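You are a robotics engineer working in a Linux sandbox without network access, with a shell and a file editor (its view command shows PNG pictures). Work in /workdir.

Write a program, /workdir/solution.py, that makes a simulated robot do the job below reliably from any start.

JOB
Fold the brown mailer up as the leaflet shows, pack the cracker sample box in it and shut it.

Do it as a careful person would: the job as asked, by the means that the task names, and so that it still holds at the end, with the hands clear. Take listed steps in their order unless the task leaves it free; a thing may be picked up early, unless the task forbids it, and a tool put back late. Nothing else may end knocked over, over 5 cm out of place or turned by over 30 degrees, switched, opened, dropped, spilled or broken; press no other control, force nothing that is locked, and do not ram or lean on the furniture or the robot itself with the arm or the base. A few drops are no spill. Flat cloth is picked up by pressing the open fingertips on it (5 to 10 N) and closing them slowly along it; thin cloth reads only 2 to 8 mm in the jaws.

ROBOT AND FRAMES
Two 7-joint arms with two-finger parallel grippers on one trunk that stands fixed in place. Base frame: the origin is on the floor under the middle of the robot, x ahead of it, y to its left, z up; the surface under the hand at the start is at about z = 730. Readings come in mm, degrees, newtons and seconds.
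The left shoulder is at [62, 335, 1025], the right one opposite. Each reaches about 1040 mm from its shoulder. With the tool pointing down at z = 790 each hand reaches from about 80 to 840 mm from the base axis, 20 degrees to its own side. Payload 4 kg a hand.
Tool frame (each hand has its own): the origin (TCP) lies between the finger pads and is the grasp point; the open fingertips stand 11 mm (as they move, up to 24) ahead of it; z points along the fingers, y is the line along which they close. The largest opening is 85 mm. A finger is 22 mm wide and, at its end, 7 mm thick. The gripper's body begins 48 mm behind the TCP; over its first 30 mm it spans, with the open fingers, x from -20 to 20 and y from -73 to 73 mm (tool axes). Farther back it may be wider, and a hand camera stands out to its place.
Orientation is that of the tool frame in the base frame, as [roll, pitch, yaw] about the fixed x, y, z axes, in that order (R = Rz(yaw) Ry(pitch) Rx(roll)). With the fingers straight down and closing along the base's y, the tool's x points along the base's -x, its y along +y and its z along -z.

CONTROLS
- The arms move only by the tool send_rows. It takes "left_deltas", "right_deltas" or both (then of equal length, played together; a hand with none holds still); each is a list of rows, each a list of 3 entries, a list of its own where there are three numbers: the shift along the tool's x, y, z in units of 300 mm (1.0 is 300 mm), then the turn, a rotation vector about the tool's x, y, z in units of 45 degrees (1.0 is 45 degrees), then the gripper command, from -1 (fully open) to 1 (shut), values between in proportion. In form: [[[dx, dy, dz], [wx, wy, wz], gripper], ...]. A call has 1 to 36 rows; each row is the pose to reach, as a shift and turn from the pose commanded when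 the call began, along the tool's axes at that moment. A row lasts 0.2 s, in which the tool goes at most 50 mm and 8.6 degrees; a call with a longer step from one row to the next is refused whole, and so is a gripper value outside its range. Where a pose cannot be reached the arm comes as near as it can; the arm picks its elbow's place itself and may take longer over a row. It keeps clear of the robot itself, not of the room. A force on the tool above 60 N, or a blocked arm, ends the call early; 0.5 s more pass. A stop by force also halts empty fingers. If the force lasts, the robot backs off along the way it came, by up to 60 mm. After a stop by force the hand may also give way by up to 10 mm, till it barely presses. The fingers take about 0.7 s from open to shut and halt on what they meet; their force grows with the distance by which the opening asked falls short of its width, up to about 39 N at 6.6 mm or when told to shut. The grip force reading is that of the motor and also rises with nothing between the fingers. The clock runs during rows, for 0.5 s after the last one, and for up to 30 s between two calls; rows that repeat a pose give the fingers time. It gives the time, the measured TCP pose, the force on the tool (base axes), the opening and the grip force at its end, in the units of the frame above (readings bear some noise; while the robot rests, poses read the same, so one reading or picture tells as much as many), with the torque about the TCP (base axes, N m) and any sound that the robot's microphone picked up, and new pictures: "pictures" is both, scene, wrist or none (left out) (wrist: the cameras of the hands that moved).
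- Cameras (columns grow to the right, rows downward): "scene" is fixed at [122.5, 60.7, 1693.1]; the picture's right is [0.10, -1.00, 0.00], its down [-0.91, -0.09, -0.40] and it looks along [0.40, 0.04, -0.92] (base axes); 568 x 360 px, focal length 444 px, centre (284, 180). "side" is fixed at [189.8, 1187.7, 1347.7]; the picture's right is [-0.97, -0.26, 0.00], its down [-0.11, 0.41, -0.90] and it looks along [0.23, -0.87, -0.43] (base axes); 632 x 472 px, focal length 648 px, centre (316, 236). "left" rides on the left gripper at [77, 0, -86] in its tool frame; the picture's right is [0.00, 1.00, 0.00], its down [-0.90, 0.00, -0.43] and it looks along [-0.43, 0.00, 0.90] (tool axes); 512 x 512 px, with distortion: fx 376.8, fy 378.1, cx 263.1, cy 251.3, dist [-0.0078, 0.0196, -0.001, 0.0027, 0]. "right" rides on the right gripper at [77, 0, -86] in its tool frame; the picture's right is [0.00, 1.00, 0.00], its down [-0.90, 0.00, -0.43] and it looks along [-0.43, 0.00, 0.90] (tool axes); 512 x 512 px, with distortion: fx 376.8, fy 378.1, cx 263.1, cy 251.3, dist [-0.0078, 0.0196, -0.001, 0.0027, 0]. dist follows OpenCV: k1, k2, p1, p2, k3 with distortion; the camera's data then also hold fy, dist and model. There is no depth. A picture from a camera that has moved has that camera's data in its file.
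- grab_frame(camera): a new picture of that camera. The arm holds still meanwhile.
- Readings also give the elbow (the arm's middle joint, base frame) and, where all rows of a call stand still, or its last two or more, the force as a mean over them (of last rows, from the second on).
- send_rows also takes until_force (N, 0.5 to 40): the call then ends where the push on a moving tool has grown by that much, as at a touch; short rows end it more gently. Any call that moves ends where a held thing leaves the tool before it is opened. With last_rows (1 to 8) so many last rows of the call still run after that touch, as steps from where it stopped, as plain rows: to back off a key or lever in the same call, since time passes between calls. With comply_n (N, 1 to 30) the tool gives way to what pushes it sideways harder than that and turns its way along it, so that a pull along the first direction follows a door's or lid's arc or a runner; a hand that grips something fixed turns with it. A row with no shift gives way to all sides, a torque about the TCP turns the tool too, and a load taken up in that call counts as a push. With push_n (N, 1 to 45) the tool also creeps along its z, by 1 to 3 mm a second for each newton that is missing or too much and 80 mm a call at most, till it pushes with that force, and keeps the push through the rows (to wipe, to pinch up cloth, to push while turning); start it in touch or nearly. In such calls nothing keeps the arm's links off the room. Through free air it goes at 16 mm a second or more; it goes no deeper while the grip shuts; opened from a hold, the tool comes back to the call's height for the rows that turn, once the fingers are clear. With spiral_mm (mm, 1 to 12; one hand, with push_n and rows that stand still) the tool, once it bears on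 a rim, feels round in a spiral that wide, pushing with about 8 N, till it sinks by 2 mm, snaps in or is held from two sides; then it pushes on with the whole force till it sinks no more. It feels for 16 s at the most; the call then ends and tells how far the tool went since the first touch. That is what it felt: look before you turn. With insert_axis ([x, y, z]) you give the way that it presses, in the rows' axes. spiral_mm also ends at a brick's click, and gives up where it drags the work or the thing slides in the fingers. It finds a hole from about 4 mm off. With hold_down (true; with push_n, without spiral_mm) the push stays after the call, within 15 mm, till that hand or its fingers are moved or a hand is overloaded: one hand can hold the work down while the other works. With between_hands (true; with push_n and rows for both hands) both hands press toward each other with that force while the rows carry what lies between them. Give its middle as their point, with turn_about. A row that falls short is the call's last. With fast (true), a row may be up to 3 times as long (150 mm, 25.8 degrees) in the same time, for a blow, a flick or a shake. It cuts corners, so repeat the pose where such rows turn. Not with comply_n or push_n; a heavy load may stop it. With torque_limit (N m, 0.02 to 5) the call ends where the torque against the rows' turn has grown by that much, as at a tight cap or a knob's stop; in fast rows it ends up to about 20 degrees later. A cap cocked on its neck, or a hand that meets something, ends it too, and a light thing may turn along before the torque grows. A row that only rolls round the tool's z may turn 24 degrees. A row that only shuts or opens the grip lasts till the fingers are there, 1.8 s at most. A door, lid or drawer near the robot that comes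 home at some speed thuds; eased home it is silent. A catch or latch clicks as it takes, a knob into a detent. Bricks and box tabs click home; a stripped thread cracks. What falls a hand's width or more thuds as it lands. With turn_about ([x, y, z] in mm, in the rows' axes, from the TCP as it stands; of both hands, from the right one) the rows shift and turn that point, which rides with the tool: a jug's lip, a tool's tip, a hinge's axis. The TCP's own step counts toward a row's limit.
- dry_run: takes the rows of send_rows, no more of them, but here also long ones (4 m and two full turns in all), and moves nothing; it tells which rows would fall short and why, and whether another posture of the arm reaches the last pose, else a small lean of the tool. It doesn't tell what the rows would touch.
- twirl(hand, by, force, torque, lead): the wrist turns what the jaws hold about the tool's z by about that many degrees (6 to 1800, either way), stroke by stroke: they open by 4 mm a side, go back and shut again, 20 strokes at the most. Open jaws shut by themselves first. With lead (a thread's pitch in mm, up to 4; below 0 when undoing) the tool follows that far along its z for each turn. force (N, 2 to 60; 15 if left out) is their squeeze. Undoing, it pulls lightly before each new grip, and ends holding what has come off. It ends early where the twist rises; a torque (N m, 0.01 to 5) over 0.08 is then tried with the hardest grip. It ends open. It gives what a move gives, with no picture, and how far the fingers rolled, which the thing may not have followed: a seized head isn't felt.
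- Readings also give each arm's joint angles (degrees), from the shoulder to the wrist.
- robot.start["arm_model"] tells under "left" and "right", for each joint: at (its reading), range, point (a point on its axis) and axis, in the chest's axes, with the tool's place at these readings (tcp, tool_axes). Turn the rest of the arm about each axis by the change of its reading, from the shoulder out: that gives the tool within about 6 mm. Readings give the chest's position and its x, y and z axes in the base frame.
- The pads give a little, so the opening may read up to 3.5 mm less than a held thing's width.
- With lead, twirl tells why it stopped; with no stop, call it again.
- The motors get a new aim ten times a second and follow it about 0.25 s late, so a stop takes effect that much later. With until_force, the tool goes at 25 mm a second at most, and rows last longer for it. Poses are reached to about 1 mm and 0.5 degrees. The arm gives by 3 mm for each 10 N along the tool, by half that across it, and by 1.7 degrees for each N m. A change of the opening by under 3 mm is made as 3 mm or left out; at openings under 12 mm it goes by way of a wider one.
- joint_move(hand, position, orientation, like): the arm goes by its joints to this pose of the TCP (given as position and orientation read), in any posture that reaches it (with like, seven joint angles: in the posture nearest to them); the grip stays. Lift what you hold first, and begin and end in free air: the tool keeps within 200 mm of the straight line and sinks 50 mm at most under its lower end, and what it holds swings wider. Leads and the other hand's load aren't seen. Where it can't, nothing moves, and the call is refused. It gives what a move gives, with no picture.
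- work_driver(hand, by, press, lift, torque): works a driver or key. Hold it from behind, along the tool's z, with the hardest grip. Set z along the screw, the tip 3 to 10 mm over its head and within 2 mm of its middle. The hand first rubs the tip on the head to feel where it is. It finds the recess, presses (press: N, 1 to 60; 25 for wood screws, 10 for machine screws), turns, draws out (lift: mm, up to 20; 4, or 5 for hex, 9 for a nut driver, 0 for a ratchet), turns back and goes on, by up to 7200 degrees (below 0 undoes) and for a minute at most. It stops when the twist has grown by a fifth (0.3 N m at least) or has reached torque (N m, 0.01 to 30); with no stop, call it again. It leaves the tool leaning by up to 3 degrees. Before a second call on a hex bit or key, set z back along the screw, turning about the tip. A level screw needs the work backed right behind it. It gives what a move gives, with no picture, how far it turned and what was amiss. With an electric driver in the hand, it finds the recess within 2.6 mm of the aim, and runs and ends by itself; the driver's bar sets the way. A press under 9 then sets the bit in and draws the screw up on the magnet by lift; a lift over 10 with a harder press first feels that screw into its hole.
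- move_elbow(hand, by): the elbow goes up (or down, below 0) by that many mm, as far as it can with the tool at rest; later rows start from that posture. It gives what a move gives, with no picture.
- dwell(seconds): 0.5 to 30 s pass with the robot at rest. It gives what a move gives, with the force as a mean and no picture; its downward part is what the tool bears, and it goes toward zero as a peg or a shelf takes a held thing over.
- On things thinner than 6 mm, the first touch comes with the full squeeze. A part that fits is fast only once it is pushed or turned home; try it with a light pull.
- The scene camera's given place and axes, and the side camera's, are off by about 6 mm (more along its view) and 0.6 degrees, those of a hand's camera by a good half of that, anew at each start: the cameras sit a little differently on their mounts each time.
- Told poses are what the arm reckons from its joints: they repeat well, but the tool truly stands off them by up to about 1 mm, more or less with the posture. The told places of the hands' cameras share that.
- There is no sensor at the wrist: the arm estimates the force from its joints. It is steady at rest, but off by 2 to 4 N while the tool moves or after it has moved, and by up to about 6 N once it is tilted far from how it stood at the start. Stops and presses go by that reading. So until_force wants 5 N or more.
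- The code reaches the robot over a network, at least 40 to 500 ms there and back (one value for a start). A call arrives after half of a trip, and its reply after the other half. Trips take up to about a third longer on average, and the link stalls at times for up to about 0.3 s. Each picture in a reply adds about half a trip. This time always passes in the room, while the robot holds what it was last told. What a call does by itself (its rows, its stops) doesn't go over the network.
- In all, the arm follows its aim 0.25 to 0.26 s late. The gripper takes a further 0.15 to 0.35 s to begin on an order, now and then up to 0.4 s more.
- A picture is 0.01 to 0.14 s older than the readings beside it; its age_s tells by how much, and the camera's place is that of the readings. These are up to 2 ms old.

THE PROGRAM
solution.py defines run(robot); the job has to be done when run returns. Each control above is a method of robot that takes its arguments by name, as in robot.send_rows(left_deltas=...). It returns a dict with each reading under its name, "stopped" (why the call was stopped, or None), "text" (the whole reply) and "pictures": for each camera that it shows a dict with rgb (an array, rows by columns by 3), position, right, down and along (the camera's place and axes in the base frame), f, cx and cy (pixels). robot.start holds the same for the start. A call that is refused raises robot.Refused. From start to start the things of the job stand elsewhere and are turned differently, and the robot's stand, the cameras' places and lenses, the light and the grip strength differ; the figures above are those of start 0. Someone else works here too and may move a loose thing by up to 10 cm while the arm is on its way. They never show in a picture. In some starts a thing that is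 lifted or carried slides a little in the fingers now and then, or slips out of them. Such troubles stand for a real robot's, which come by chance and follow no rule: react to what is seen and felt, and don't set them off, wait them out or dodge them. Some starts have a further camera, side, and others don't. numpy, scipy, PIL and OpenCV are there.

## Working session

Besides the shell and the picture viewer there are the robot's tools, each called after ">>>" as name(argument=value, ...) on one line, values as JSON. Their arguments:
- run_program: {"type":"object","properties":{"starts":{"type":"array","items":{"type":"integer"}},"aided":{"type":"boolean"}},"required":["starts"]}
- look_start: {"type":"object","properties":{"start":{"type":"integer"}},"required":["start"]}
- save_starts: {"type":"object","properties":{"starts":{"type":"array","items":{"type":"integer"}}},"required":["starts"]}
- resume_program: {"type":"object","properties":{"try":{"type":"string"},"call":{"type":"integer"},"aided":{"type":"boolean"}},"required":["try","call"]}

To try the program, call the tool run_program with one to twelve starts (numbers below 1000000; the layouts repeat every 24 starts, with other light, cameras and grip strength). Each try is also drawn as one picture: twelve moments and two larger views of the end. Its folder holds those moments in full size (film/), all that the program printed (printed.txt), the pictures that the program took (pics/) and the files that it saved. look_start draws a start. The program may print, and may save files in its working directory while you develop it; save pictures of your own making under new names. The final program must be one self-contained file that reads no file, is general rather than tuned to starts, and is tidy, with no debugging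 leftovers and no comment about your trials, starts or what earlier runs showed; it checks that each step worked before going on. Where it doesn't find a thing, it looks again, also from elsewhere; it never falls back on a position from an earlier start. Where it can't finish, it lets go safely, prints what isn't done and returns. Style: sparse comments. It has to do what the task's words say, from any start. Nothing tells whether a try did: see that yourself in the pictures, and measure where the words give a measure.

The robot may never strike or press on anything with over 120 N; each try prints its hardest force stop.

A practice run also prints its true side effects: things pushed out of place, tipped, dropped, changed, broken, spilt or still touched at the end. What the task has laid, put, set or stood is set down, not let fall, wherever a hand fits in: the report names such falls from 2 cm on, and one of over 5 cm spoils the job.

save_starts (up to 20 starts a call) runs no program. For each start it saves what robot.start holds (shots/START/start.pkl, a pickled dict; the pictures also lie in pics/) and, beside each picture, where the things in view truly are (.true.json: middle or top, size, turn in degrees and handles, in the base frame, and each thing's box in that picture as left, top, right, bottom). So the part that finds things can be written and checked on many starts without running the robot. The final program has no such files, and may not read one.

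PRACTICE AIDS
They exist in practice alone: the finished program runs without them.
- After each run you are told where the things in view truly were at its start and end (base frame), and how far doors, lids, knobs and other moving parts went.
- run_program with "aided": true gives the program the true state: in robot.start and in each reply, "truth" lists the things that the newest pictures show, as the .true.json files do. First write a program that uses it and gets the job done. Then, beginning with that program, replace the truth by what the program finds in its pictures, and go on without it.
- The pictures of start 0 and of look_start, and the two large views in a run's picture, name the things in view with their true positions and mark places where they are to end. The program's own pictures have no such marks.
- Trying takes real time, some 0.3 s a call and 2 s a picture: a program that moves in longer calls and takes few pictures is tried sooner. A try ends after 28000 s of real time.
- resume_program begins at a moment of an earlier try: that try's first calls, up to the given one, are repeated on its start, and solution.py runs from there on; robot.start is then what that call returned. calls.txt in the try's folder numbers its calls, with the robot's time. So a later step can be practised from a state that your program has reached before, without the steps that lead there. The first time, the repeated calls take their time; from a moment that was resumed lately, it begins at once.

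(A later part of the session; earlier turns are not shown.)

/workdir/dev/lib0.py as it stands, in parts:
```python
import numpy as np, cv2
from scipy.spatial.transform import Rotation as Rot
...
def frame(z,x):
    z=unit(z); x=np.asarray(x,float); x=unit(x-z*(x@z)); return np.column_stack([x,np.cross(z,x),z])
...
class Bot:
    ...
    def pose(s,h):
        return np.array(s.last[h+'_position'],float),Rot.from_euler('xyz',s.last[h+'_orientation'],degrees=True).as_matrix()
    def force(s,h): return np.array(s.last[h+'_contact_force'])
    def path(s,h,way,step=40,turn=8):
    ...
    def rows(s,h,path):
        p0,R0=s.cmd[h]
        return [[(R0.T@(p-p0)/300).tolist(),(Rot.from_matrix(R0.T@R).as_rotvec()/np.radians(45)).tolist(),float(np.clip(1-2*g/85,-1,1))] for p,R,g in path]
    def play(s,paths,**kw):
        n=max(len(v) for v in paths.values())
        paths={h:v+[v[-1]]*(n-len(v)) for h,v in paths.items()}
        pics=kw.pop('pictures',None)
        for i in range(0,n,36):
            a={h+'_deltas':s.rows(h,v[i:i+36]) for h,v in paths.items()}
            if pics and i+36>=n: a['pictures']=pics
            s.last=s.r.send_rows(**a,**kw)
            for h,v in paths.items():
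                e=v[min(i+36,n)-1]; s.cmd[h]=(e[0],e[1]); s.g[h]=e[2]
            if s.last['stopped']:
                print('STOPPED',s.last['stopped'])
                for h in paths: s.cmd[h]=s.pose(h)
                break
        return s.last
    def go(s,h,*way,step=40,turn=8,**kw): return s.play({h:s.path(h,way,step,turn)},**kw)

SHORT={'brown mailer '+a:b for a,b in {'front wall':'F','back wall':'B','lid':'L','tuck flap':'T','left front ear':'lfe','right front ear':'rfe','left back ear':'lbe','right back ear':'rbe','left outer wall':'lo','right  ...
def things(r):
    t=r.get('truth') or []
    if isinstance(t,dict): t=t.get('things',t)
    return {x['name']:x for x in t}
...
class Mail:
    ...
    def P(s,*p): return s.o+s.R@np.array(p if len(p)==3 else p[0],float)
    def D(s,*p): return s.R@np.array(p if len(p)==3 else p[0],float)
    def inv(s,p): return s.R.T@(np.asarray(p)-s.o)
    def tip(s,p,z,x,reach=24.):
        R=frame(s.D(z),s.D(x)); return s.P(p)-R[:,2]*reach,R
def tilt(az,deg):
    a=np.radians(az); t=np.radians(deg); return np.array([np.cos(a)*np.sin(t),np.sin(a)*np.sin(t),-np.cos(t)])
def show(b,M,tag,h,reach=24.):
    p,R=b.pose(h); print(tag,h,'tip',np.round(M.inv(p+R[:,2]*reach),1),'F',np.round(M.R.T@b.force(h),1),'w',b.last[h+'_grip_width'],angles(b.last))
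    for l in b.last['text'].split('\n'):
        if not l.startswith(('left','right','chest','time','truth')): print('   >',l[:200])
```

View /workdir/v/a.png

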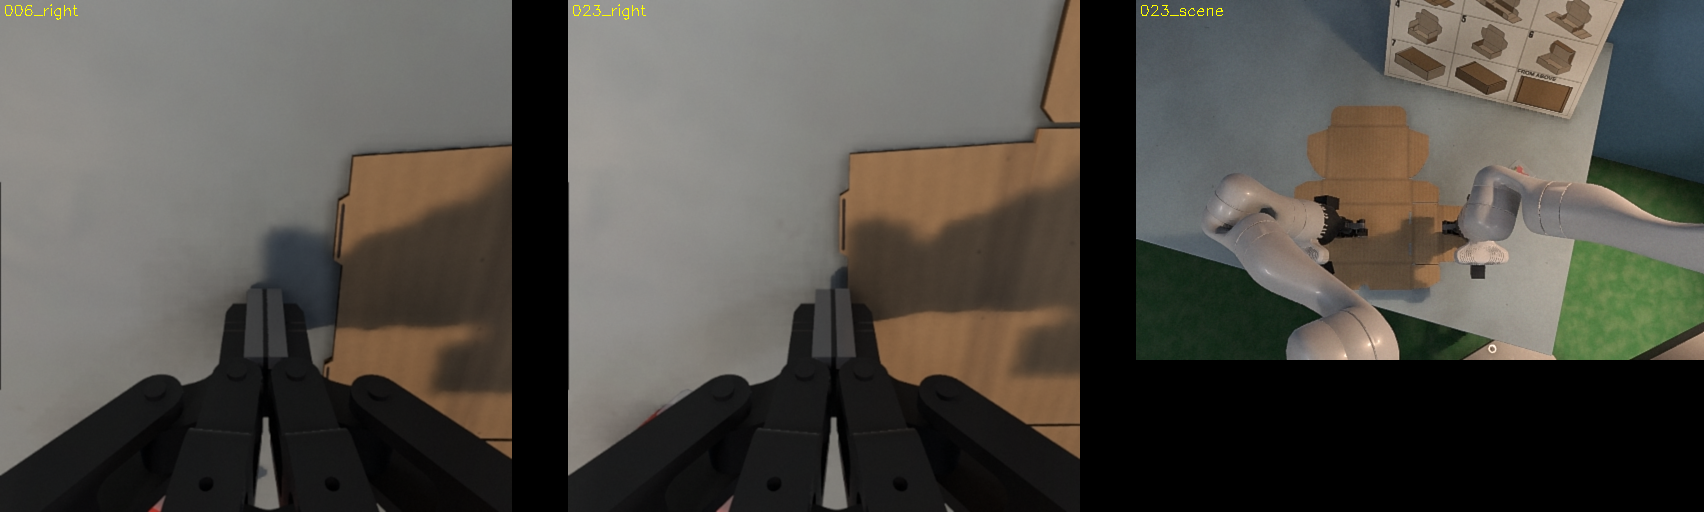

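```bash
cd /workdir; sed -i 's/^import numpy as np, cv2/import numpy as np, cv2\nnp.set_printoptions(suppress=True,precision=1,linewidth=200)/' dev/lib0.py
sed -i "s/print('STOPPED',s.last\['stopped'\])/print('STOPPED',s.last['stopped'][:90])/; s/'chest','time','truth')/'chest','time','truth','stopped')/" dev/lib0.py
cat > dev/e2.py <<'EOF'
def run(robot):
    b=Bot(robot); m=things(robot.start)['brown mailer']; M=Mail(*m['centre'][:2],m['yaw'])
    zl=tilt(0,30); V=[0,0,-1]; X=[0,-1,0]
    b.go('right',(*M.tip([260,0,150],V,X),0))
    b.go('left',(*M.tip([0,0,100],zl,X),0),(*M.tip([0,0,20],zl,X),0))
    b.go('left',M.tip([0,0,-1],zl,X),(None,None),(None,None),step=3); show(b,M,'hold','left')
    b.go('right',M.tip([235,0,15],V,X),M.tip([225,0,1],V,X),pictures='both')
    for x in (218,216,215,214,213,212,211):
        b.go('right',M.tip([x,0,0.7],V,X),(None,None),(None,None),step=4); show(b,M,f'x {x}','right')
    for a in (1,2,3,6,10,15,20,30):
        r=211-98.3; t=np.radians(a)
        b.go('right',M.tip([98.3+r*np.cos(t),0,.7+r*np.sin(t)],V,X),(None,None),step=3,pictures='both' if a in(10,30) else None); show(b,M,f'a {a}','right')
    show(b,M,'hold','left')
EOF
cat dev/lib0.py dev/e2.py > solution.py
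```

```text
(no output)
```

>>> run_program(starts=[21], aided=true)

```text
start 21: the program ran to its end; ended at 31 s after 19 calls; force stops 0; side effects: mailer is still touched; picture: runs/005_start21/film.png
truly, at the start (base frame, mm): brown mailer middle [619.0, 154.0, 731.0], turned -115.0 degrees; cracker sample box middle [584.0, -157.0, 744.0], turned 109.0 degrees; brown mailer inside top [623.0, 152.0, 733.0], turned -115.0 degrees; brown mailer left front ear middle [592.0, 301.0, 731.0], turned to -0.0 degrees (shut 90.0, open 0.0); brown mailer right inner wall middle [542.0, -13.0, 731.0], turned to 0.0 degrees (shut 90.0, open 0.0); brown mailer left inner wall middle [696.0, 321.0, 731.0], turned to 0.0 degrees (shut 90.0, open 0.0); brown mailer left wall top middle [684.0, 295.0, 731.0], turned to 0.0 degrees (shut 90.0, open 0.0); brown mailer left outer wall middle [672.0, 268.0, 731.0], turned to 0.0 degrees (shut 90.0, open 0.0); brown mailer right wall top middle [555.0, 13.0, 731.0], turned to 0.0 degrees (shut 90.0, open 0.0); brown mailer right outer wall middle [567.0, 41.0, 731.0], turned to 0.0 degrees (shut 90.0, open 0.0); brown mailer right back ear middle [647.0, 7.0, 731.0], turned to 0.0 degrees (shut 90.0, open 0.0); brown mailer front wall middle [540.0, 191.0, 731.0], turned to 0.0 degrees (shut 90.0, open 0.0); brown mailer right front ear middle [490.0, 79.0, 731.0], turned to -0.0 degrees (shut 90.0, open 0.0); brown mailer left back ear middle [749.0, 229.0, 731.0], turned to 0.0 degrees (shut 90.0, open 0.0); brown mailer right lid wing middle [735.0, -16.0, 731.0], turned to 0.0 degrees (shut 90.0, open 0.0); brown mailer back wall middle [699.0, 117.0, 731.0], turned to -0.0 degrees (shut 90.0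, open 0.0)
truly, at the end (base frame, mm): brown mailer middle [620.0, 154.0, 731.0], turned -115.0 degrees; cracker sample box middle [584.0, -157.0, 744.0], turned 109.0 degrees; brown mailer inside top [623.0, 152.0, 733.0], turned -115.0 degrees; brown mailer right inner wall middle [543.0, -13.0, 732.0], turned to 0.0 degrees (shut 90.0, open 0.0); brown mailer right wall top middle [555.0, 13.0, 732.0], turned to -0.0 degrees (shut 90.0, open 0.0); brown mailer back wall middle [700.0, 117.0, 731.0], turned to 0.0 degrees (shut 90.0, open 0.0); brown mailer front wall middle [540.0, 191.0, 732.0], turned to 0.0 degrees (shut 90.0, open 0.0); brown mailer right outer wall middle [567.0, 41.0, 732.0], turned to 0.0 degrees (shut 90.0, open 0.0); brown mailer left outer wall middle [672.0, 268.0, 732.0], turned to 0.0 degrees (shut 90.0, open 0.0); brown mailer right front ear middle [490.0, 79.0, 732.0], turned to 0.0 degrees (shut 90.0, open 0.0); brown mailer right back ear middle [647.0, 7.0, 732.0], turned to 0.0 degrees (shut 90.0, open 0.0); brown mailer left back ear middle [749.0, 229.0, 732.0], turned to 0.0 degrees (shut 90.0, open 0.0); brown mailer left front ear middle [592.0, 301.0, 732.0], turned to 0.0 degrees (shut 90.0, open 0.0); brown mailer left wall top middle [684.0, 295.0, 732.0], turned to -0.0 degrees (shut 90.0, open 0.0); brown mailer left inner wall middle [697.0, 321.0, 732.0], turned to -0.0 degrees (shut 90.0, open 0.0); brown mailer lid middle [778.0, 81.0, 731.0], turned to -0.0 degrees (shut 90.0, open 0.0)
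truly, parts that move: brown mailer left front ear turns from 90 (shut) to 0 (open) degrees: -0 at the start, -0 to -0 on the way, 0 at the end; brown mailer right inner wall turns from 90 (shut) to 0 (open) degrees: 0 at the start, 0 to 0 on the way, 0 at the end; brown mailer left inner wall turns from 90 (shut) to 0 (open) degrees: 0 at the start, 0 to 0 on the way, -0 at the end; brown mailer left wall top turns from 90 (shut) to 0 (open) degrees: 0 at the start, 0 to 0 on the way, -0 at the end; brown mailer left outer wall turns from 90 (shut) to 0 (open) degrees: 0 at the start, 0 to 0 on the way, 0 at the end; brown mailer right wall top turns from 90 (shut) to 0 (open) degrees: 0 at the start, 0 to 0 on the way, -0 at the end; brown mailer right outer wall turns from 90 (shut) to 0 (open) degrees: 0 at the start, 0 to 0 on the way, 0 at the end; brown mailer right back ear turns from 90 (shut) to 0 (open) degrees: 0 at the start, 0 to 0 on the way, 0 at the end
 tip [216.5   0.    0.6] F [0.9 1.  0.5] w 0.0 F=0 B=0 L=-0 lfe=0 rfe=0 lbe=0 rbe=0 lo=0 ro=0 lt=-0 rt=-0 li=-0 ri=-0 | [620.0, 154.0, 731.0] -115.0 tilt 0
x 215 right tip [215.5   0.    0.6] F [0.8 0.9 0.5] w 0.0 F=0 B=0 L=-0 lfe=0 rfe=0 lbe=0 rbe=0 lo=0 ro=0 lt=-0 rt=-0 li=-0 ri=-0 | [620.0, 154.0, 731.0] -115.0 tilt 0
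x 214 right tip [214.5   0.2   1.1] F [1.3 1.2 1.4] w 0.0 F=0 B=0 L=-0 lfe=0 rfe=0 lbe=0 rbe=0 lo=0 ro=0 lt=-0 rt=-0 li=-0 ri=-0 | [620.0, 154.0, 731.0] -115.0 tilt 0
x 213 right tip [213.6   0.1   1.8] F [2.5 0.7 3. ] w 0.0 F=0 B=0 L=-0 lfe=0 rfe=0 lbe=0 rbe=0 lo=0 ro=-0 lt=-0 rt=-0 li=-0 ri=-0 | [620.0, 154.0, 731.0] -115.0 tilt 0
x 212 right tip [212.8   0.2   1.9] F [2.7 0.7 3.1] w 0.0 F=0 B=0 L=-0 lfe=0 rfe=0 lbe=0 rbe=0 lo=0 ro=0 lt=-0 rt=-0 li=-0 ri=-0 | [620.0, 154.0, 731.0] -115.0 tilt 0
x 211 right tip [212.3   0.3   2.1] F [3.3 0.5 4.3] w 0.0 F=0 B=0 L=-0 lfe=0 rfe=0 lbe=0 rbe=0 lo=0 ro=-0 lt=-0 rt=-0 li=-0 ri=-0 | [620.0, 154.0, 731.0] -115.0 tilt 0
a 1 right tip [211.1  -0.3   2.4] F [1.1 0.9 1.2] w 0.0 F=0 B=0 L=-0 lfe=0 rfe=0 lbe=0 rbe=0 lo=0 ro=0 lt=-0 rt=-0 li=-0 ri=-0 | [620.0, 154.0, 731.0] -115.0 tilt 0
a 2 right tip [211.4   0.8   4.7] F [ 1.3  0.7 -0.1] w 0.0 F=0 B=0 L=-0 lfe=0 rfe=0 lbe=0 rbe=0 lo=0 ro=0 lt=-0 rt=-0 li=-0 ri=-0 | [620.0, 154.0, 731.0] -115.0 tilt 0
a 3 right tip [211.1   0.5   6.8] F [ 1.1 -0.  -0.5] w 0.0 F=0 B=0 L=-0 lfe=0 rfe=0 lbe=0 rbe=0 lo=0 ro=0 lt=-0 rt=-0 li=-0 ri=-0 | [620.0, 154.0, 731.0] -115.0 tilt 0
a 6 right tip [210.4  -0.   12.6] F [ 0.6  0.6 -0.5] w 0.0 F=0 B=0 L=-0 lfe=0 rfe=0 lbe=0 rbe=0 lo=0 ro=0 lt=-0 rt=-0 li=-0 ri=-0 | [620.0, 154.0, 731.0] -115.0 tilt 0
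a 10 right tip [209.7   0.5  20.2] F [ 1.1  0.1 -1.2] w 0.0 F=0 B=0 L=-0 lfe=0 rfe=0 lbe=0 rbe=0 lo=0 ro=0 lt=-0 rt=-0 li=-0 ri=-0 | [620.0, 154.0, 731.0] -115.0 tilt 0
a 15 right tip [207.2   0.1  29.9] F [ 1.   1.4 -1.6] w 0.0 F=0 B=0 L=-0 lfe=0 rfe=0 lbe=0 rbe=0 lo=0 ro=0 lt=-0 rt=-0 li=-0 ri=-0 | [620.0, 154.0, 731.0] -115.0 tilt 0
a 20 right tip [203.8   0.1  39.2] F [ 0.8  1.3 -0.7] w 0.0 F=0 B=0 L=-0 lfe=0 rfe=0 lbe=0 rbe=0 lo=0 ro=0 lt=-0 rt=-0 li=-0 ri=0 | [620.0, 154.0, 731.0] -115.0 tilt 0
a 30 right tip [195.7   0.3  57.6] F [ 0.8  1.7 -1. ] w 0.0 F=0 B=0 L=-0 lfe=0 rfe=0 lbe=0 rbe=0 lo=0 ro=0 lt=-0 rt=-0 li=-0 ri=0 | [620.0, 154.0, 731.0] -115.0 tilt 0
hold left tip [-0.   0.8  4.2] F [ 0.6 -3.1  8. ] w 0.0 F=0 B=0 L=-0 lfe=0 rfe=0 lbe=0 rbe=0 lo=0 ro=0 lt=-0 rt=-0 li=-0 ri=0 | [620.0, 154.0, 731.0] -115.0 tilt 0
```

```bash
cd /workdir; cat > dev/e2.py <<'EOF'
def short(b,M,tag,h,off,keys):
    p,R=b.pose(h); t=things(b.last)
    print(tag,np.round(M.inv(p+R@off),1),'F',np.round(M.R.T@b.force(h),1),[ (v,t[k]['now']) for k,v in SHORT.items() if v in keys and k in t],t.get('brown mailer',{}).get('centre'))
def run(robot):
    b=Bot(robot); m=things(robot.start)['brown mailer']; M=Mail(*m['centre'][:2],m['yaw'])
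    zl=tilt(0,35); V=[0,0,-1]; X=[0,-1,0]
    b.go('right',(*M.tip([260,0,150],V,X),0))
    b.go('left',(*M.tip([0,0,100],zl,X),0),(*M.tip([0,0,20],zl,X),0))
    b.go('left',M.tip([0,0,-5],zl,X),(None,None),(None,None),step=3); show(b,M,'hold','left')
    first=True
    for name,th,xdir,g in (('pad5',5,X,85),('pad15',15,X,85),('pad30',30,X,85),('side0',0,[1,0,0],0),('side4',4,[1,0,0],0),('back12',12,X,0)):
        R=frame(M.D(tilt(180,th)),M.D(xdir))
        if g:
            s=np.sign(R[:,1]@M.D(1,0,0)); off=np.array([0,s*42.5,11.])
        elif xdir is X: off=np.array([0,-np.sign(R[:,1]@M.D(1,0,0))*5,24.])
        else: off=np.array([-11,0,24.])
        at=lambda x,z:(M.P(x,0,z)-R@off,R,g)
        b.go('right',at(235,40)); b.go('right',at(225,10),pictures='both' if first else None); first=False
        b.go('right',at(217,-8),step=2,until_force=6); short(b,M,name+' touch','right',off,())
        p,Rm=b.pose('right'); z0=M.inv(p+Rm@off)[2]
        for x in (211,209,207,205):
            b.go('right',at(x,z0-0.7),(None,None),step=3); short(b,M,f'  x {x}','right',off,('ro','rt','ri'))
        for z in (3,7,15):
            b.go('right',at(205-z*z/220,z0+z),(None,None),step=2); short(b,M,f'  z {z}','right',off,('ro','rt','ri'))
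        b.go('right',at(235,20),at(235,60))
EOF
cat dev/lib0.py dev/e2.py > solution.py
```

```text
(no output)
```

>>> run_program(starts=[21], aided=true)

```text
start 21: the program ran to its end; ended at 100 s after 69 calls; force stops 0; side effects: mailer is still touched; picture: runs/006_start21/film.png
truly, at the start (base frame, mm): brown mailer middle [619.0, 154.0, 731.0], turned -115.0 degrees; cracker sample box middle [584.0, -157.0, 744.0], turned 109.0 degrees; brown mailer inside top [623.0, 152.0, 733.0], turned -115.0 degrees; brown mailer left front ear middle [592.0, 301.0, 731.0], turned to -0.0 degrees (shut 90.0, open 0.0); brown mailer right inner wall middle [542.0, -13.0, 731.0], turned to 0.0 degrees (shut 90.0, open 0.0); brown mailer left inner wall middle [696.0, 321.0, 731.0], turned to 0.0 degrees (shut 90.0, open 0.0); brown mailer left wall top middle [684.0, 295.0, 731.0], turned to 0.0 degrees (shut 90.0, open 0.0); brown mailer left outer wall middle [672.0, 268.0, 731.0], turned to 0.0 degrees (shut 90.0, open 0.0); brown mailer right wall top middle [555.0, 13.0, 731.0], turned to 0.0 degrees (shut 90.0, open 0.0); brown mailer right outer wall middle [567.0, 41.0, 731.0], turned to 0.0 degrees (shut 90.0, open 0.0); brown mailer right back ear middle [647.0, 7.0, 731.0], turned to 0.0 degrees (shut 90.0, open 0.0); brown mailer front wall middle [540.0, 191.0, 731.0], turned to 0.0 degrees (shut 90.0, open 0.0); brown mailer right front ear middle [490.0, 79.0, 731.0], turned to -0.0 degrees (shut 90.0, open 0.0); brown mailer left back ear middle [749.0, 229.0, 731.0], turned to 0.0 degrees (shut 90.0, open 0.0); brown mailer right lid wing middle [735.0, -16.0, 731.0], turned to 0.0 degrees (shut 90.0, open 0.0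); brown mailer back wall middle [699.0, 117.0, 731.0], turned to -0.0 degrees (shut 90.0, open 0.0)
truly, at the end (base frame, mm): brown mailer middle [622.0, 158.0, 732.0], turned -115.0 degrees; cracker sample box middle [584.0, -157.0, 744.0], turned 109.0 degrees; brown mailer inside top [625.0, 156.0, 733.0], turned -115.0 degrees; brown mailer front wall middle [542.0, 195.0, 732.0], turned to 0.0 degrees (shut 90.0, open 0.0); brown mailer back wall middle [702.0, 120.0, 732.0], turned to -0.0 degrees (shut 90.0, open 0.0); brown mailer right inner wall middle [543.0, -9.0, 734.0], turned to 1.0 degrees (shut 90.0, open 0.0); brown mailer left outer wall middle [675.0, 271.0, 732.0], turned to 0.0 degrees (shut 90.0, open 0.0); brown mailer right wall top middle [556.0, 18.0, 733.0], turned to 0.9 degrees (shut 90.0, open 0.0); brown mailer right outer wall middle [569.0, 45.0, 732.0], turned to 1.0 degrees (shut 90.0, open 0.0); brown mailer left front ear middle [595.0, 305.0, 732.0], turned to 0.0 degrees (shut 90.0, open 0.0); brown mailer left back ear middle [752.0, 231.0, 732.0], turned to 0.0 degrees (shut 90.0, open 0.0); brown mailer left wall top middle [688.0, 298.0, 732.0], turned to -0.0 degrees (shut 90.0, open 0.0); brown mailer right front ear middle [491.0, 84.0, 732.0], turned to 0.0 degrees (shut 90.0, open 0.0); brown mailer right back ear middle [648.0, 10.0, 732.0], turned to 0.0 degrees (shut 90.0, open 0.0); brown mailer left inner wall middle [700.0, 324.0, 732.0], turned to -0.0 degrees (shut 90.0, open 0.0); brown mailer lid middle [780.0, 83.0, 731.0], turned to 0.0 degrees (shut 90.0, open 0.0)
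truly, parts that move: brown mailer left front ear turns from 90 (shut) to 0 (open) degrees: -0 at the start, -0 to -0 on the way, 0 at the end; brown mailer right inner wall turns from 90 (shut) to 0 (open) degrees: 0 at the start, 0 to 2.8 on the way, 1 at the end; brown mailer left inner wall turns from 90 (shut) to 0 (open) degrees: 0 at the start, 0 to 0 on the way, -0 at the end; brown mailer left wall top turns from 90 (shut) to 0 (open) degrees: 0 at the start, 0 to 0 on the way, -0 at the end; brown mailer left outer wall turns from 90 (shut) to 0 (open) degrees: 0 at the start, 0 to 0 on the way, 0 at the end; brown mailer right wall top turns from 90 (shut) to 0 (open) degrees: 0 at the start, 0 to 3.2 on the way, 0.9 at the end; brown mailer right outer wall turns from 90 (shut) to 0 (open) degrees: 0 at the start, 0 to 4.6 on the way, 1 at the end; brown mailer right back ear turns from 90 (shut) to 0 (open) degrees: 0 at the start, 0 to 0 on the way, 0 at the end
 [621.0, 156.0, 732.0]
  x 209 [210.2  -0.3  -0.3] F [2.3 1.6 1.5] [('ro', 0.6), ('rt', 0.9), ('ri', 1.0)] [621.0, 156.0, 732.0]
  x 207 [208.3  -0.1  -0.4] F [2.2 1.8 1.8] [('ro', 0.6), ('rt', 0.9), ('ri', 1.0)] [621.0, 156.0, 732.0]
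  x 205 [206.3   0.2  -0.2] F [2.3 2.1 2.1] [('ro', 0.5), ('rt', 0.9), ('ri', 1.0)] [621.0, 156.0, 732.0]
  z 3 [205.6  -0.2   2.6] F [ 0.1  1.9 -1.3] [('ro', 1.1), ('rt', 0.9), ('ri', 1.0)] [621.0, 157.0, 732.0]
  z 7 [205.9  -0.1   6.8] F [-0.2  1.2 -1.9] [('ro', 1.0), ('rt', 0.9), ('ri', 1.0)] [621.0, 157.0, 732.0]
  z 15 [204.6  -0.2  14.2] F [ 0.   1.7 -0.9] [('ro', 1.0), ('rt', 0.9), ('ri', 1.0)] [621.0, 157.0, 732.0]
STOPPED stopped in row 8 (right hand): the force on the tool changed by as much as was asked; the 
side4 touch [220.4   0.3   1.4] F [0.5 0.9 0.6] [] [621.0, 157.0, 731.0]
  x 211 [212.9  -0.3   1.4] F [2.1 0.7 2.5] [('ro', 1.0), ('rt', 0.9), ('ri', 1.0)] [621.0, 157.0, 731.0]
  x 209 [211.2  -0.4   1.2] F [2.6 0.6 2.5] [('ro', 1.0), ('rt', 0.9), ('ri', 1.0)] [621.0, 157.0, 731.0]
  x 207 [208.5  -0.6   1.3] F [3.3 1.3 3.3] [('ro', 1.0), ('rt', 0.9), ('ri', 1.0)] [621.0, 157.0, 731.0]
  x 205 [206.8  -0.5   1.2] F [3.4 1.5 3.5] [('ro', 1.0), ('rt', 0.9), ('ri', 1.0)] [621.0, 157.0, 731.0]
  z 3 [206.4  -0.7   3.4] F [ 0.7  1.4 -0.3] [('ro', 1.0), ('rt', 0.9), ('ri', 1.0)] [621.0, 157.0, 731.0]
  z 7 [206.4  -0.3   7.3] F [ 1.3  0.8 -0.1] [('ro', 1.0), ('rt', 0.9), ('ri', 1.0)] [621.0, 157.0, 731.0]
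  z 15 [205.3  -0.4  15.7] F [ 0.1 -0.3 -1.2] [('ro', 1.0), ('rt', 0.9), ('ri', 1.0)] [621.0, 157.0, 731.0]
STOPPED stopped in row 7 (right hand): the force on the tool changed by as much as was asked; the 
back12 touch [222.4   0.1   1.3] F [1.8 0.2 1.2] [] [621.0, 157.0, 731.0]
  x 211 [212.1  -0.6   1.5] F [3.8 1.5 3.4] [('ro', 1.0), ('rt', 0.9), ('ri', 1.0)] [621.0, 157.0, 731.0]
  x 209 [209.5  -0.7   1.5] F [3.9 1.3 3.6] [('ro', 1.0), ('rt', 0.9), ('ri', 1.0)] [621.0, 157.0, 731.0]
  x 207 [207.9  -0.6   1.5] F [4.2 1.3 4. ] [('ro', 1.0), ('rt', 0.9), ('ri', 1.0)] [621.0, 157.0, 731.0]
  x 205 [206.1  -0.7   1.5] F [4.3 1.1 3.8] [('ro', 0.9), ('rt', 0.9), ('ri', 1.0)] [621.0, 157.0, 732.0]
  z 3 [205.   -0.4   3.6] F [ 1.5  0.9 -0.2] [('ro', 1.0), ('rt', 0.9), ('ri', 1.0)] [622.0, 158.0, 732.0]
  z 7 [205.6  -0.3   8.8] F [ 0.6  1.1 -1.2] [('ro', 1.0), ('rt', 0.9), ('ri', 1.0)] [622.0, 158.0, 732.0]
  z 15 [204.8  -0.7  15.8] F [ 0.7  0.8 -1.3] [('ro', 1.0), ('rt', 0.9), ('ri', 1.0)] [622.0, 158.0, 732.0]
```

```bash
cd /workdir; cat $(ls -d runs/*/ | tail -1)printed.txt | grep -v STOPPED
```

```text
hold left tip [-0.   0.3  4.4] F [ 0.8 -8.1 15.3] w 0.0 F=0 B=-0 L=0 lfe=0 rfe=0 lbe=0 rbe=0 lo=0 ro=0 lt=-0 rt=-0 li=-0 ri=-0 | [619.0, 154.0, 731.0] -115.0 tilt 0
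pad5 touch [220.7  -0.2   0. ] F [1.1 0.1 1.6] [] [619.0, 154.0, 731.0]
  x 211 [211.    0.7  -0.1] F [2.1 0.4 2.8] [('ro', 0.0), ('rt', -0.0), ('ri', -0.0)] [619.0, 154.0, 731.0]
  x 209 [209.1   0.2  -0. ] F [1.1 1.1 2.8] [('ro', 0.0), ('rt', -0.0), ('ri', -0.0)] [619.0, 154.0, 731.0]
  x 207 [208.3   0.2  -0.1] F [2.7 0.7 3.2] [('ro', 0.0), ('rt', -0.0), ('ri', -0.0)] [620.0, 154.0, 731.0]
  x 205 [207.3   0.4  -0.1] F [4.2 0.6 3.8] [('ro', -0.0), ('rt', -0.0), ('ri', -0.0)] [620.0, 155.0, 731.0]
  z 3 [205.9  -0.2   2.1] F [ 2.3 -0.2 -0.4] [('ro', 1.0), ('rt', 0.2), ('ri', 0.1)] [621.0, 156.0, 731.0]
  z 7 [205.5  -0.1   6.2] F [ 3.1  0.5 -0.8] [('ro', 2.2), ('rt', 1.2), ('ri', 1.0)] [621.0, 156.0, 731.0]
  z 15 [204.3  -0.5  14.7] F [ 3.4  0.9 -0.8] [('ro', 4.6), ('rt', 3.2), ('ri', 2.8)] [621.0, 156.0, 731.0]
pad15 touch [220.2  -0.    1. ] F [0.8 0.2 0.4] [] [621.0, 156.0, 731.0]
  x 211 [211.8   0.5   0.8] F [1.7 1.6 2.6] [('ro', 0.1), ('rt', 0.9), ('ri', 1.0)] [621.0, 156.0, 731.0]
  x 209 [210.4   0.4   0.7] F [2.7 1.  2.7] [('ro', 0.1), ('rt', 0.9), ('ri', 1.0)] [621.0, 156.0, 731.0]
  x 207 [209.1   0.4   0.7] F [2.9 1.4 2.9] [('ro', 0.1), ('rt', 0.9), ('ri', 1.0)] [621.0, 156.0, 731.0]
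  x 205 [207.3   0.7   0.7] F [3.2 1.3 3.2] [('ro', 0.1), ('rt', 0.9), ('ri', 1.0)] [621.0, 156.0, 731.0]
  z 3 [205.9  -0.2   3.5] F [ 1.2  0.5 -0.7] [('ro', 0.2), ('rt', 0.9), ('ri', 1.0)] [621.0, 156.0, 731.0]
  z 7 [206.1  -0.    7.3] F [ 0.8  0.5 -0.8] [('ro', 0.2), ('rt', 0.9), ('ri', 1.0)] [621.0, 156.0, 731.0]
  z 15 [204.8  -0.3  15.4] F [ 0.6 -0.1 -0.9] [('ro', 0.2), ('rt', 0.9), ('ri', 1.0)] [621.0, 156.0, 731.0]
pad30 touch [222.5  -0.1   2.3] F [0.4 0.1 1.5] [] [621.0, 156.0, 731.0]
  x 211 [212.2   1.1   2.3] F [ 2.8 -0.1  3.1] [('ro', 0.2), ('rt', 0.9), ('ri', 1.0)] [621.0, 156.0, 731.0]
  x 209 [210.1   0.6   2.3] F [ 2.8 -0.   2.8] [('ro', 0.2), ('rt', 0.9), ('ri', 1.0)] [621.0, 156.0, 731.0]
  x 207 [207.5   0.8   2.3] F [2.7 0.1 2.7] [('ro', 0.2), ('rt', 0.9), ('ri', 1.0)] [621.0, 156.0, 731.0]
  x 205 [205.6   0.9   2.4] F [2.3 0.7 2.7] [('ro', 0.2), ('rt', 0.9), ('ri', 1.0)] [621.0, 156.0, 731.0]
  z 3 [205.4   0.2   4.9] F [-0.2  0.8 -0.1] [('ro', 0.6), ('rt', 0.9), ('ri', 1.0)] [621.0, 156.0, 732.0]
  z 7 [205.    0.    9.3] F [ 0.3  1.2 -0.6] [('ro', 0.6), ('rt', 0.9), ('ri', 1.0)] [621.0, 156.0, 732.0]
  z 15 [203.5   0.4  16.7] F [ 0.   1.3 -0.5] [('ro', 0.6), ('rt', 0.9), ('ri', 1.0)] [621.0, 156.0, 732.0]
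side0 touch [219.8   0.3  -0.4] F [0.8 1.1 0.7] [] [621.0, 156.0, 732.0]
  x 211 [212.   -0.5  -0.3] F [2.2 0.6 1.4] [('ro', 0.6), ('rt', 0.9), ('ri', 1.0)] [621.0, 156.0, 732.0]
  x 209 [210.2  -0.3  -0.3] F [2.3 1.6 1.5] [('ro', 0.6), ('rt', 0.9), ('ri', 1.0)] [621.0, 156.0, 732.0]
  x 207 [208.3  -0.1  -0.4] F [2.2 1.8 1.8] [('ro', 0.6), ('rt', 0.9), ('ri', 1.0)] [621.0, 156.0, 732.0]
  x 205 [206.3   0.2  -0.2] F [2.3 2.1 2.1] [('ro', 0.5), ('rt', 0.9), ('ri', 1.0)] [621.0, 156.0, 732.0]
  z 3 [205.6  -0.2   2.6] F [ 0.1  1.9 -1.3] [('ro', 1.1), ('rt', 0.9), ('ri', 1.0)] [621.0, 157.0, 732.0]
  z 7 [205.9  -0.1   6.8] F [-0.2  1.2 -1.9] [('ro', 1.0), ('rt', 0.9), ('ri', 1.0)] [621.0, 157.0, 732.0]
  z 15 [204.6  -0.2  14.2] F [ 0.   1.7 -0.9] [('ro', 1.0), ('rt', 0.9), ('ri', 1.0)] [621.0, 157.0, 732.0]
side4 touch [220.4   0.3   1.4] F [0.5 0.9 0.6] [] [621.0, 157.0, 731.0]
  x 211 [212.9  -0.3   1.4] F [2.1 0.7 2.5] [('ro', 1.0), ('rt', 0.9), ('ri', 1.0)] [621.0, 157.0, 731.0]
  x 209 [211.2  -0.4   1.2] F [2.6 0.6 2.5] [('ro', 1.0), ('rt', 0.9), ('ri', 1.0)] [621.0, 157.0, 731.0]
  x 207 [208.5  -0.6   1.3] F [3.3 1.3 3.3] [('ro', 1.0), ('rt', 0.9), ('ri', 1.0)] [621.0, 157.0, 731.0]
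  x 205 [206.8  -0.5   1.2] F [3.4 1.5 3.5] [('ro', 1.0), ('rt', 0.9), ('ri', 1.0)] [621.0, 157.0, 731.0]
  z 3 [206.4  -0.7   3.4] F [ 0.7  1.4 -0.3] [('ro', 1.0), ('rt', 0.9), ('ri', 1.0)] [621.0, 157.0, 731.0]
  z 7 [206.4  -0.3   7.3] F [ 1.3  0.8 -0.1] [('ro', 1.0), ('rt', 0.9), ('ri', 1.0)] [621.0, 157.0, 731.0]
  z 15 [205.3  -0.4  15.7] F [ 0.1 -0.3 -1.2] [('ro', 1.0), ('rt', 0.9), ('ri', 1.0)] [621.0, 157.0, 731.0]
back12 touch [222.4   0.1   1.3] F [1.8 0.2 1.2] [] [621.0, 157.0, 731.0]
  x 211 [212.1  -0.6   1.5] F [3.8 1.5 3.4] [('ro', 1.0), ('rt', 0.9), ('ri', 1.0)] [621.0, 157.0, 731.0]
  x 209 [209.5  -0.7   1.5] F [3.9 1.3 3.6] [('ro', 1.0), ('rt', 0.9), ('ri', 1.0)] [621.0, 157.0, 731.0]
  x 207 [207.9  -0.6   1.5] F [4.2 1.3 4. ] [('ro', 1.0), ('rt', 0.9), ('ri', 1.0)] [621.0, 157.0, 731.0]
  x 205 [206.1  -0.7   1.5] F [4.3 1.1 3.8] [('ro', 0.9), ('rt', 0.9), ('ri', 1.0)] [621.0, 157.0, 732.0]
  z 3 [205.   -0.4   3.6] F [ 1.5  0.9 -0.2] [('ro', 1.0), ('rt', 0.9), ('ri', 1.0)] [622.0, 158.0, 732.0]
  z 7 [205.6  -0.3   8.8] F [ 0.6  1.1 -1.2] [('ro', 1.0), ('rt', 0.9), ('ri', 1.0)] [622.0, 158.0, 732.0]
  z 15 [204.8  -0.7  15.8] F [ 0.7  0.8 -1.3] [('ro', 1.0), ('rt', 0.9), ('ri', 1.0)] [622.0, 158.0, 732.0]
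```

```bash
cd /workdir; pip list 2>/dev/null | head -30 | tr '\n' ';' | tr -s ' '; cat >> dev/lib0.py <<'EOF'
def short(b,M,tag,h,off,keys):
    p,R=b.pose(h); t=things(b.last); m=t.get('brown mailer')
    print(tag,np.round(M.inv(p+R@np.array(off)),1),'F',np.round(M.R.T@b.force(h),1),' '.join(f"{v}={t[k]['now']:.1f}" for k,v in SHORT.items() if v in keys and k in t),(np.round(M.inv(m['centre'])),m['yaw'],m['tilt']) if m else '',[l for l in b.last['text'].split('\n') if not l.startswith(('left','right','chest','time','truth','stopped'))] or '')
EOF
cat > dev/e3.py <<'EOF'
def run(robot):
    b=Bot(robot); m=things(robot.start)['brown mailer']; M=Mail(*m['centre'][:2],m['yaw'])
    zl=tilt(-30,30); V=[0,0,-1]; X=[-1,-1,0]
    R=frame(M.D(tilt(90,4)),M.D(1,0,0)); s=np.sign(R[:,1]@M.D(0,-1,0)); off=np.array([0,s*42.5,11.])
    at=lambda y,z:(M.P(55,y,z)-R@off,R,85)
    b.go('right',at(-130,150))
    b.go('left',(*M.tip([-50,30,100],zl,X),0),(*M.tip([-50,30,20],zl,X),0))
    b.go('left',M.tip([-50,30,-6],zl,X),(None,None),(None,None),step=3); show(b,M,'hold','left')
    b.go('right',at(-124,10),pictures='both')
    b.go('right',at(-122,-8),step=2,until_force=6); short(b,M,'touch','right',off,())
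    p,Rm=b.pose('right'); z0=M.inv(p+Rm@off)[2]
    for y in (-116,-114,-112,-110):
        b.go('right',at(y,z0-0.5),(None,None),step=3); short(b,M,f'  y {y}','right',off,('F',))
    def arc(a):
        r=48.6 if a<20 else max(40,48.6-(a-20)*.3); t=np.radians(a)
        return at(-61.4-r*np.cos(t)-1.3*np.sin(t)*(a>20),z0+r*np.sin(t))
    for a in (3,6,10,20,30):
        b.go('right',arc(a),(None,None),step=2); short(b,M,f'  a {a}','right',off,('F',))
    lo=30
    for hi in (45,60,75,90,105,120,135,150):
        b.go('right',*[arc(a) for a in range(lo,hi+1,5)],(None,None)); short(b,M,f'fold {hi}','right',off,('F',))
        lo=max(10,hi-70)
        b.go('right',*[arc(a) for a in range(hi,lo-1,-5)],(None,None)); short(b,M,f'   back','right',off,('F',))
    for i in range(4):
        b.last=robot.dwell(seconds=5); short(b,M,f'   wait','right',off,('F',))
    b.go('right',(None,None),pictures='both')
EOF
cat dev/lib0.py dev/e3.py > solution.py
```

```text
(no output)
```

>>> run_program(starts=[22], aided=true)

```text
start 22: the program ran to its end; ended at 110 s after 35 calls; force stops 0; side effects: none; picture: runs/007_start22/film.png
truly, at the start (base frame, mm): brown mailer middle [586.0, 89.0, 731.0], turned -131.0 degrees; cracker sample box middle [509.0, -197.0, 744.0], turned -123.0 degrees; brown mailer inside top [589.0, 86.0, 733.0], turned -131.0 degrees; brown mailer front wall middle [520.0, 146.0, 731.0], turned to 0.0 degrees (shut 90.0, open 0.0); brown mailer left front ear middle [600.0, 238.0, 731.0], turned to -0.0 degrees (shut 90.0, open 0.0); brown mailer left outer wall middle [668.0, 183.0, 731.0], turned to 0.0 degrees (shut 90.0, open 0.0); brown mailer right front ear middle [441.0, 53.0, 731.0], turned to -0.0 degrees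 (shut 90.0, open 0.0); brown mailer left wall top middle [687.0, 206.0, 731.0], turned to 0.0 degrees (shut 90.0, open 0.0); brown mailer left inner wall middle [707.0, 228.0, 731.0], turned to 0.0 degrees (shut 90.0, open 0.0); brown mailer right outer wall middle [504.0, -6.0, 731.0], turned to 0.0 degrees (shut 90.0, open 0.0); brown mailer right inner wall middle [466.0, -51.0, 731.0], turned to 0.0 degrees (shut 90.0, open 0.0); brown mailer right back ear middle [572.0, -61.0, 731.0], turned to 0.0 degrees (shut 90.0, open 0.0); brown mailer back wall middle [653.0, 31.0, 731.0], turned to -0.0 degrees (shut 90.0, open 0.0); brown mailer right wall top middle [485.0, -29.0, 731.0], turned to 0.0 degrees (shut 90.0, open 0.0); brown mailer left back ear middle [732.0, 124.0, 731.0], turned to 0.0 degrees (shut 90.0, open 0.0); brown mailer right lid wing middle [650.0, -107.0, 731.0], turned to 0.0 degrees (shut 90.0, open 0.0)
truly, at the end (base frame, mm): brown mailer middle [590.0, 86.0, 732.0], turned -130.0 degrees; cracker sample box middle [509.0, -197.0, 744.0], turned -123.0 degrees; brown mailer inside top [593.0, 83.0, 733.0], turned -130.0 degrees; brown mailer front wall middle [523.0, 142.0, 732.0], turned to -0.0 degrees (shut 90.0, open 0.0); brown mailer right outer wall middle [509.0, -10.0, 732.0], turned to 0.0 degrees (shut 90.0, open 0.0); brown mailer right front ear middle [445.0, 49.0, 732.0], turned to 0.0 degrees (shut 90.0, open 0.0); brown mailer right wall top middle [489.0, -32.0, 732.0], turned to -0.0 degrees (shut 90.0, open 0.0); brown mailer back wall middle [657.0, 28.0, 732.0], turned to -0.0 degrees (shut 90.0, open 0.0); brown mailer right inner wall middle [470.0, -55.0, 732.0], turned to -0.0 degrees (shut 90.0, open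 0.0); brown mailer right back ear middle [577.0, -64.0, 732.0], turned to 0.0 degrees (shut 90.0, open 0.0); brown mailer left front ear middle [603.0, 235.0, 732.0], turned to 0.0 degrees (shut 90.0, open 0.0); brown mailer left outer wall middle [671.0, 181.0, 732.0], turned to 0.0 degrees (shut 90.0, open 0.0); brown mailer left wall top middle [690.0, 203.0, 732.0], turned to -0.0 degrees (shut 90.0, open 0.0); brown mailer left inner wall middle [709.0, 226.0, 732.0], turned to -0.0 degrees (shut 90.0, open 0.0); brown mailer left back ear middle [735.0, 122.0, 732.0], turned to 0.0 degrees (shut 90.0, open 0.0); brown mailer lid middle [723.0, -28.0, 732.0], turned to 0.0 degrees (shut 90.0, open 0.0)
truly, parts that move: brown mailer front wall turns from 90 (shut) to 0 (open) degrees: 0 at the start, 0 to 0 on the way, -0 at the end; brown mailer left front ear turns from 90 (shut) to 0 (open) degrees: -0 at the start, -0 to -0 on the way, 0 at the end; brown mailer left outer wall turns from 90 (shut) to 0 (open) degrees: 0 at the start, 0 to 0 on the way, 0 at the end; brown mailer right front ear turns from 90 (shut) to 0 (open) degrees: -0 at the start, -0 to -0 on the way, 0 at the end; brown mailer left wall top turns from 90 (shut) to 0 (open) degrees: 0 at the start, 0 to 0 on the way, -0 at the end; brown mailer left inner wall turns from 90 (shut) to 0 (open) degrees: 0 at the start, 0 to 0 on the way, -0 at the end; brown mailer right outer wall turns from 90 (shut) to 0 (open) degrees: 0 at the start, 0 to 0 on the way, 0 at the end; brown mailer right inner wall turns from 90 (shut) to 0 (open) degrees: 0 at the start, 0 to 0 on the way, -0 at the end
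rray([0., 0., 1.]), -131.0, 0) 
  y -112 [  55.1 -112.2    0.2] F [ 1.  -1.5  1.7] F=-0.0 (array([-1.,  2.,  2.]), -131.0, 0) 
  y -110 [  54.9 -110.4    0.3] F [ 0.9 -1.6  2.2] F=-0.0 (array([-0.,  4.,  2.]), -131.0, 0) 
  a 3 [  55.5 -109.5    3. ] F [-0.4 -0.1 -1. ] F=-0.0 (array([-0.,  5.,  2.]), -130.0, 0) 
  a 6 [  54.7 -108.9    5.4] F [ 0.1 -0.9 -1.4] F=-0.0 (array([-0.,  5.,  2.]), -130.0, 0) 
  a 10 [  55.  -108.8    8.4] F [-0.7  0.2 -2.1] F=-0.0 (array([-0.,  5.,  2.]), -130.0, 0) 
  a 20 [  55.  -107.1   16.7] F [-0.7  0.5 -1.4] F=-0.0 (array([-0.,  5.,  2.]), -130.0, 0) 
  a 30 [  55.3 -101.1   22.8] F [-0.3 -0.9 -0.9] F=-0.0 (array([-0.,  5.,  2.]), -130.0, 0) 
fold 45 [ 55.4 -90.6  29.3] F [0.7 0.2 1.4] F=-0.0 (array([-0.,  5.,  2.]), -130.0, 0) 
   back [  55.4 -109.     8.2] F [-1.5  2.4  0. ] F=-0.0 (array([-0.,  5.,  2.]), -130.0, 0) 
fold 60 [ 55.  -82.3  35.2] F [ 0.6  0.2 -0.2] F=-0.0 (array([-0.,  5.,  2.]), -130.0, 0) 
   back [  55.6 -108.9    8.4] F [-0.4  0.3  0.4] F=-0.0 (array([-0.,  5.,  2.]), -130.0, 0) 
fold 75 [ 55.4 -72.5  39.5] F [ 0.2 -2.6 -0.6] F=-0.0 (array([-0.,  5.,  2.]), -130.0, 0) 
   back [  55.3 -108.9    8.3] F [ 0.3 -0.1  2.3] F=-0.0 (array([-0.,  5.,  2.]), -130.0, 0) 
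fold 90 [ 54.7 -62.6  40. ] F [0.  0.  0.3] F=-0.0 (array([-0.,  5.,  2.]), -130.0, 0) 
   back [  55.2 -106.7   16.3] F [1.1 0.1 2.9] F=-0.0 (array([-0.,  5.,  2.]), -130.0, 0) 
fold 105 [ 55.  -52.1  38.4] F [-0.3  0.2 -0.1] F=-0.0 (array([-0.,  5.,  2.]), -130.0, 0) 
   back [ 55.4 -98.   24.6] F [-0.7  0.5  1.1] F=-0.0 (array([-0.,  5.,  2.]), -130.0, 0) 
fold 120 [ 55.  -41.8  34.4] F [-1.3  0.2  0.8] F=-0.0 (array([-0.,  5.,  2.]), -130.0, 0) 
   back [ 55.  -87.8  30.2] F [1.4 0.3 1. ] F=-0.0 (array([-0.,  5.,  2.]), -130.0, 0) 
fold 135 [ 55.2 -33.6  28.5] F [0.2 0.7 1.4] F=-0.0 (array([-0.,  5.,  2.]), -130.0, 0) 
   back [ 54.8 -79.3  36.1] F [1.7 0.4 0.2] F=-0.0 (array([-0.,  5.,  2.]), -130.0, 0) 
fold 150 [ 55.2 -26.4  19.6] F [-0.5 -0.5  1.6] F=-0.0 (array([-0.,  5.,  2.]), -130.0, 0) 
   back [ 55.2 -69.5  39.6] F [-0.   2.9  0.9] F=-0.0 (array([-0.,  5.,  2.]), -130.0, 0) 
   wait [ 55.1 -69.3  39.7] F [-0.1  3.1  0.8] F=-0.0 (array([-0.,  5.,  2.]), -130.0, 0) 
   wait [ 55.1 -69.3  39.7] F [0.2 3.5 0.8] F=-0.0 (array([-0.,  5.,  2.]), -130.0, 0) 
   wait [ 55.1 -69.3  39.6] F [-0.1  3.1  0.8] F=-0.0 (array([-0.,  5.,  2.]), -130.0, 0) 
   wait [ 55.1 -69.3  39.7] F [-0.1  3.2  0.7] F=-0.0 (array([-0.,  5.,  2.]), -130.0, 0)
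```

```bash
cd /workdir; cat $(ls -d runs/*/ | tail -1)printed.txt | head -14
```

```text
hold left tip [-51.1 -48.9 143.5] F [-1.4 -3.4  0.5] w 0.0 F=0 B=-0 lfe=-0 rfe=-0 lbe=0 rbe=0 lo=0 ro=0 lt=0 rt=0 li=0 ri=0 lw=0 | [586.0, 89.0, 731.0] -131.0 tilt 0
STOPPED stopped in row 9 (right hand): the force on the tool changed by as much as was asked; the 
touch [  54.9 -123.7    0.2] F [ 1.  -0.2  2.1]  (array([0., 0., 1.]), -131.0, 0) 
  y -116 [  55.1 -116.4    0.4] F [ 0.7 -1.6  2.1] F=0.0 (array([0., 0., 1.]), -131.0, 0) 
  y -114 [  55.3 -114.5    0.5] F [ 0.6 -2.5  3.2] F=0.0 (array([0., 0., 1.]), -131.0, 0) 
  y -112 [  55.1 -112.2    0.2] F [ 1.  -1.5  1.7] F=-0.0 (array([-1.,  2.,  2.]), -131.0, 0) 
  y -110 [  54.9 -110.4    0.3] F [ 0.9 -1.6  2.2] F=-0.0 (array([-0.,  4.,  2.]), -131.0, 0) 
  a 3 [  55.5 -109.5    3. ] F [-0.4 -0.1 -1. ] F=-0.0 (array([-0.,  5.,  2.]), -130.0, 0) 
  a 6 [  54.7 -108.9    5.4] F [ 0.1 -0.9 -1.4] F=-0.0 (array([-0.,  5.,  2.]), -130.0, 0) 
  a 10 [  55.  -108.8    8.4] F [-0.7  0.2 -2.1] F=-0.0 (array([-0.,  5.,  2.]), -130.0, 0) 
  a 20 [  55.  -107.1   16.7] F [-0.7  0.5 -1.4] F=-0.0 (array([-0.,  5.,  2.]), -130.0, 0) 
  a 30 [  55.3 -101.1   22.8] F [-0.3 -0.9 -0.9] F=-0.0 (array([-0.,  5.,  2.]), -130.0, 0) 
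fold 45 [ 55.4 -90.6  29.3] F [0.7 0.2 1.4] F=-0.0 (array([-0.,  5.,  2.]), -130.0, 0) 
   back [  55.4 -109.     8.2] F [-1.5  2.4  0. ] F=-0.0 (array([-0.,  5.,  2.]), -130.0, 0) 
```

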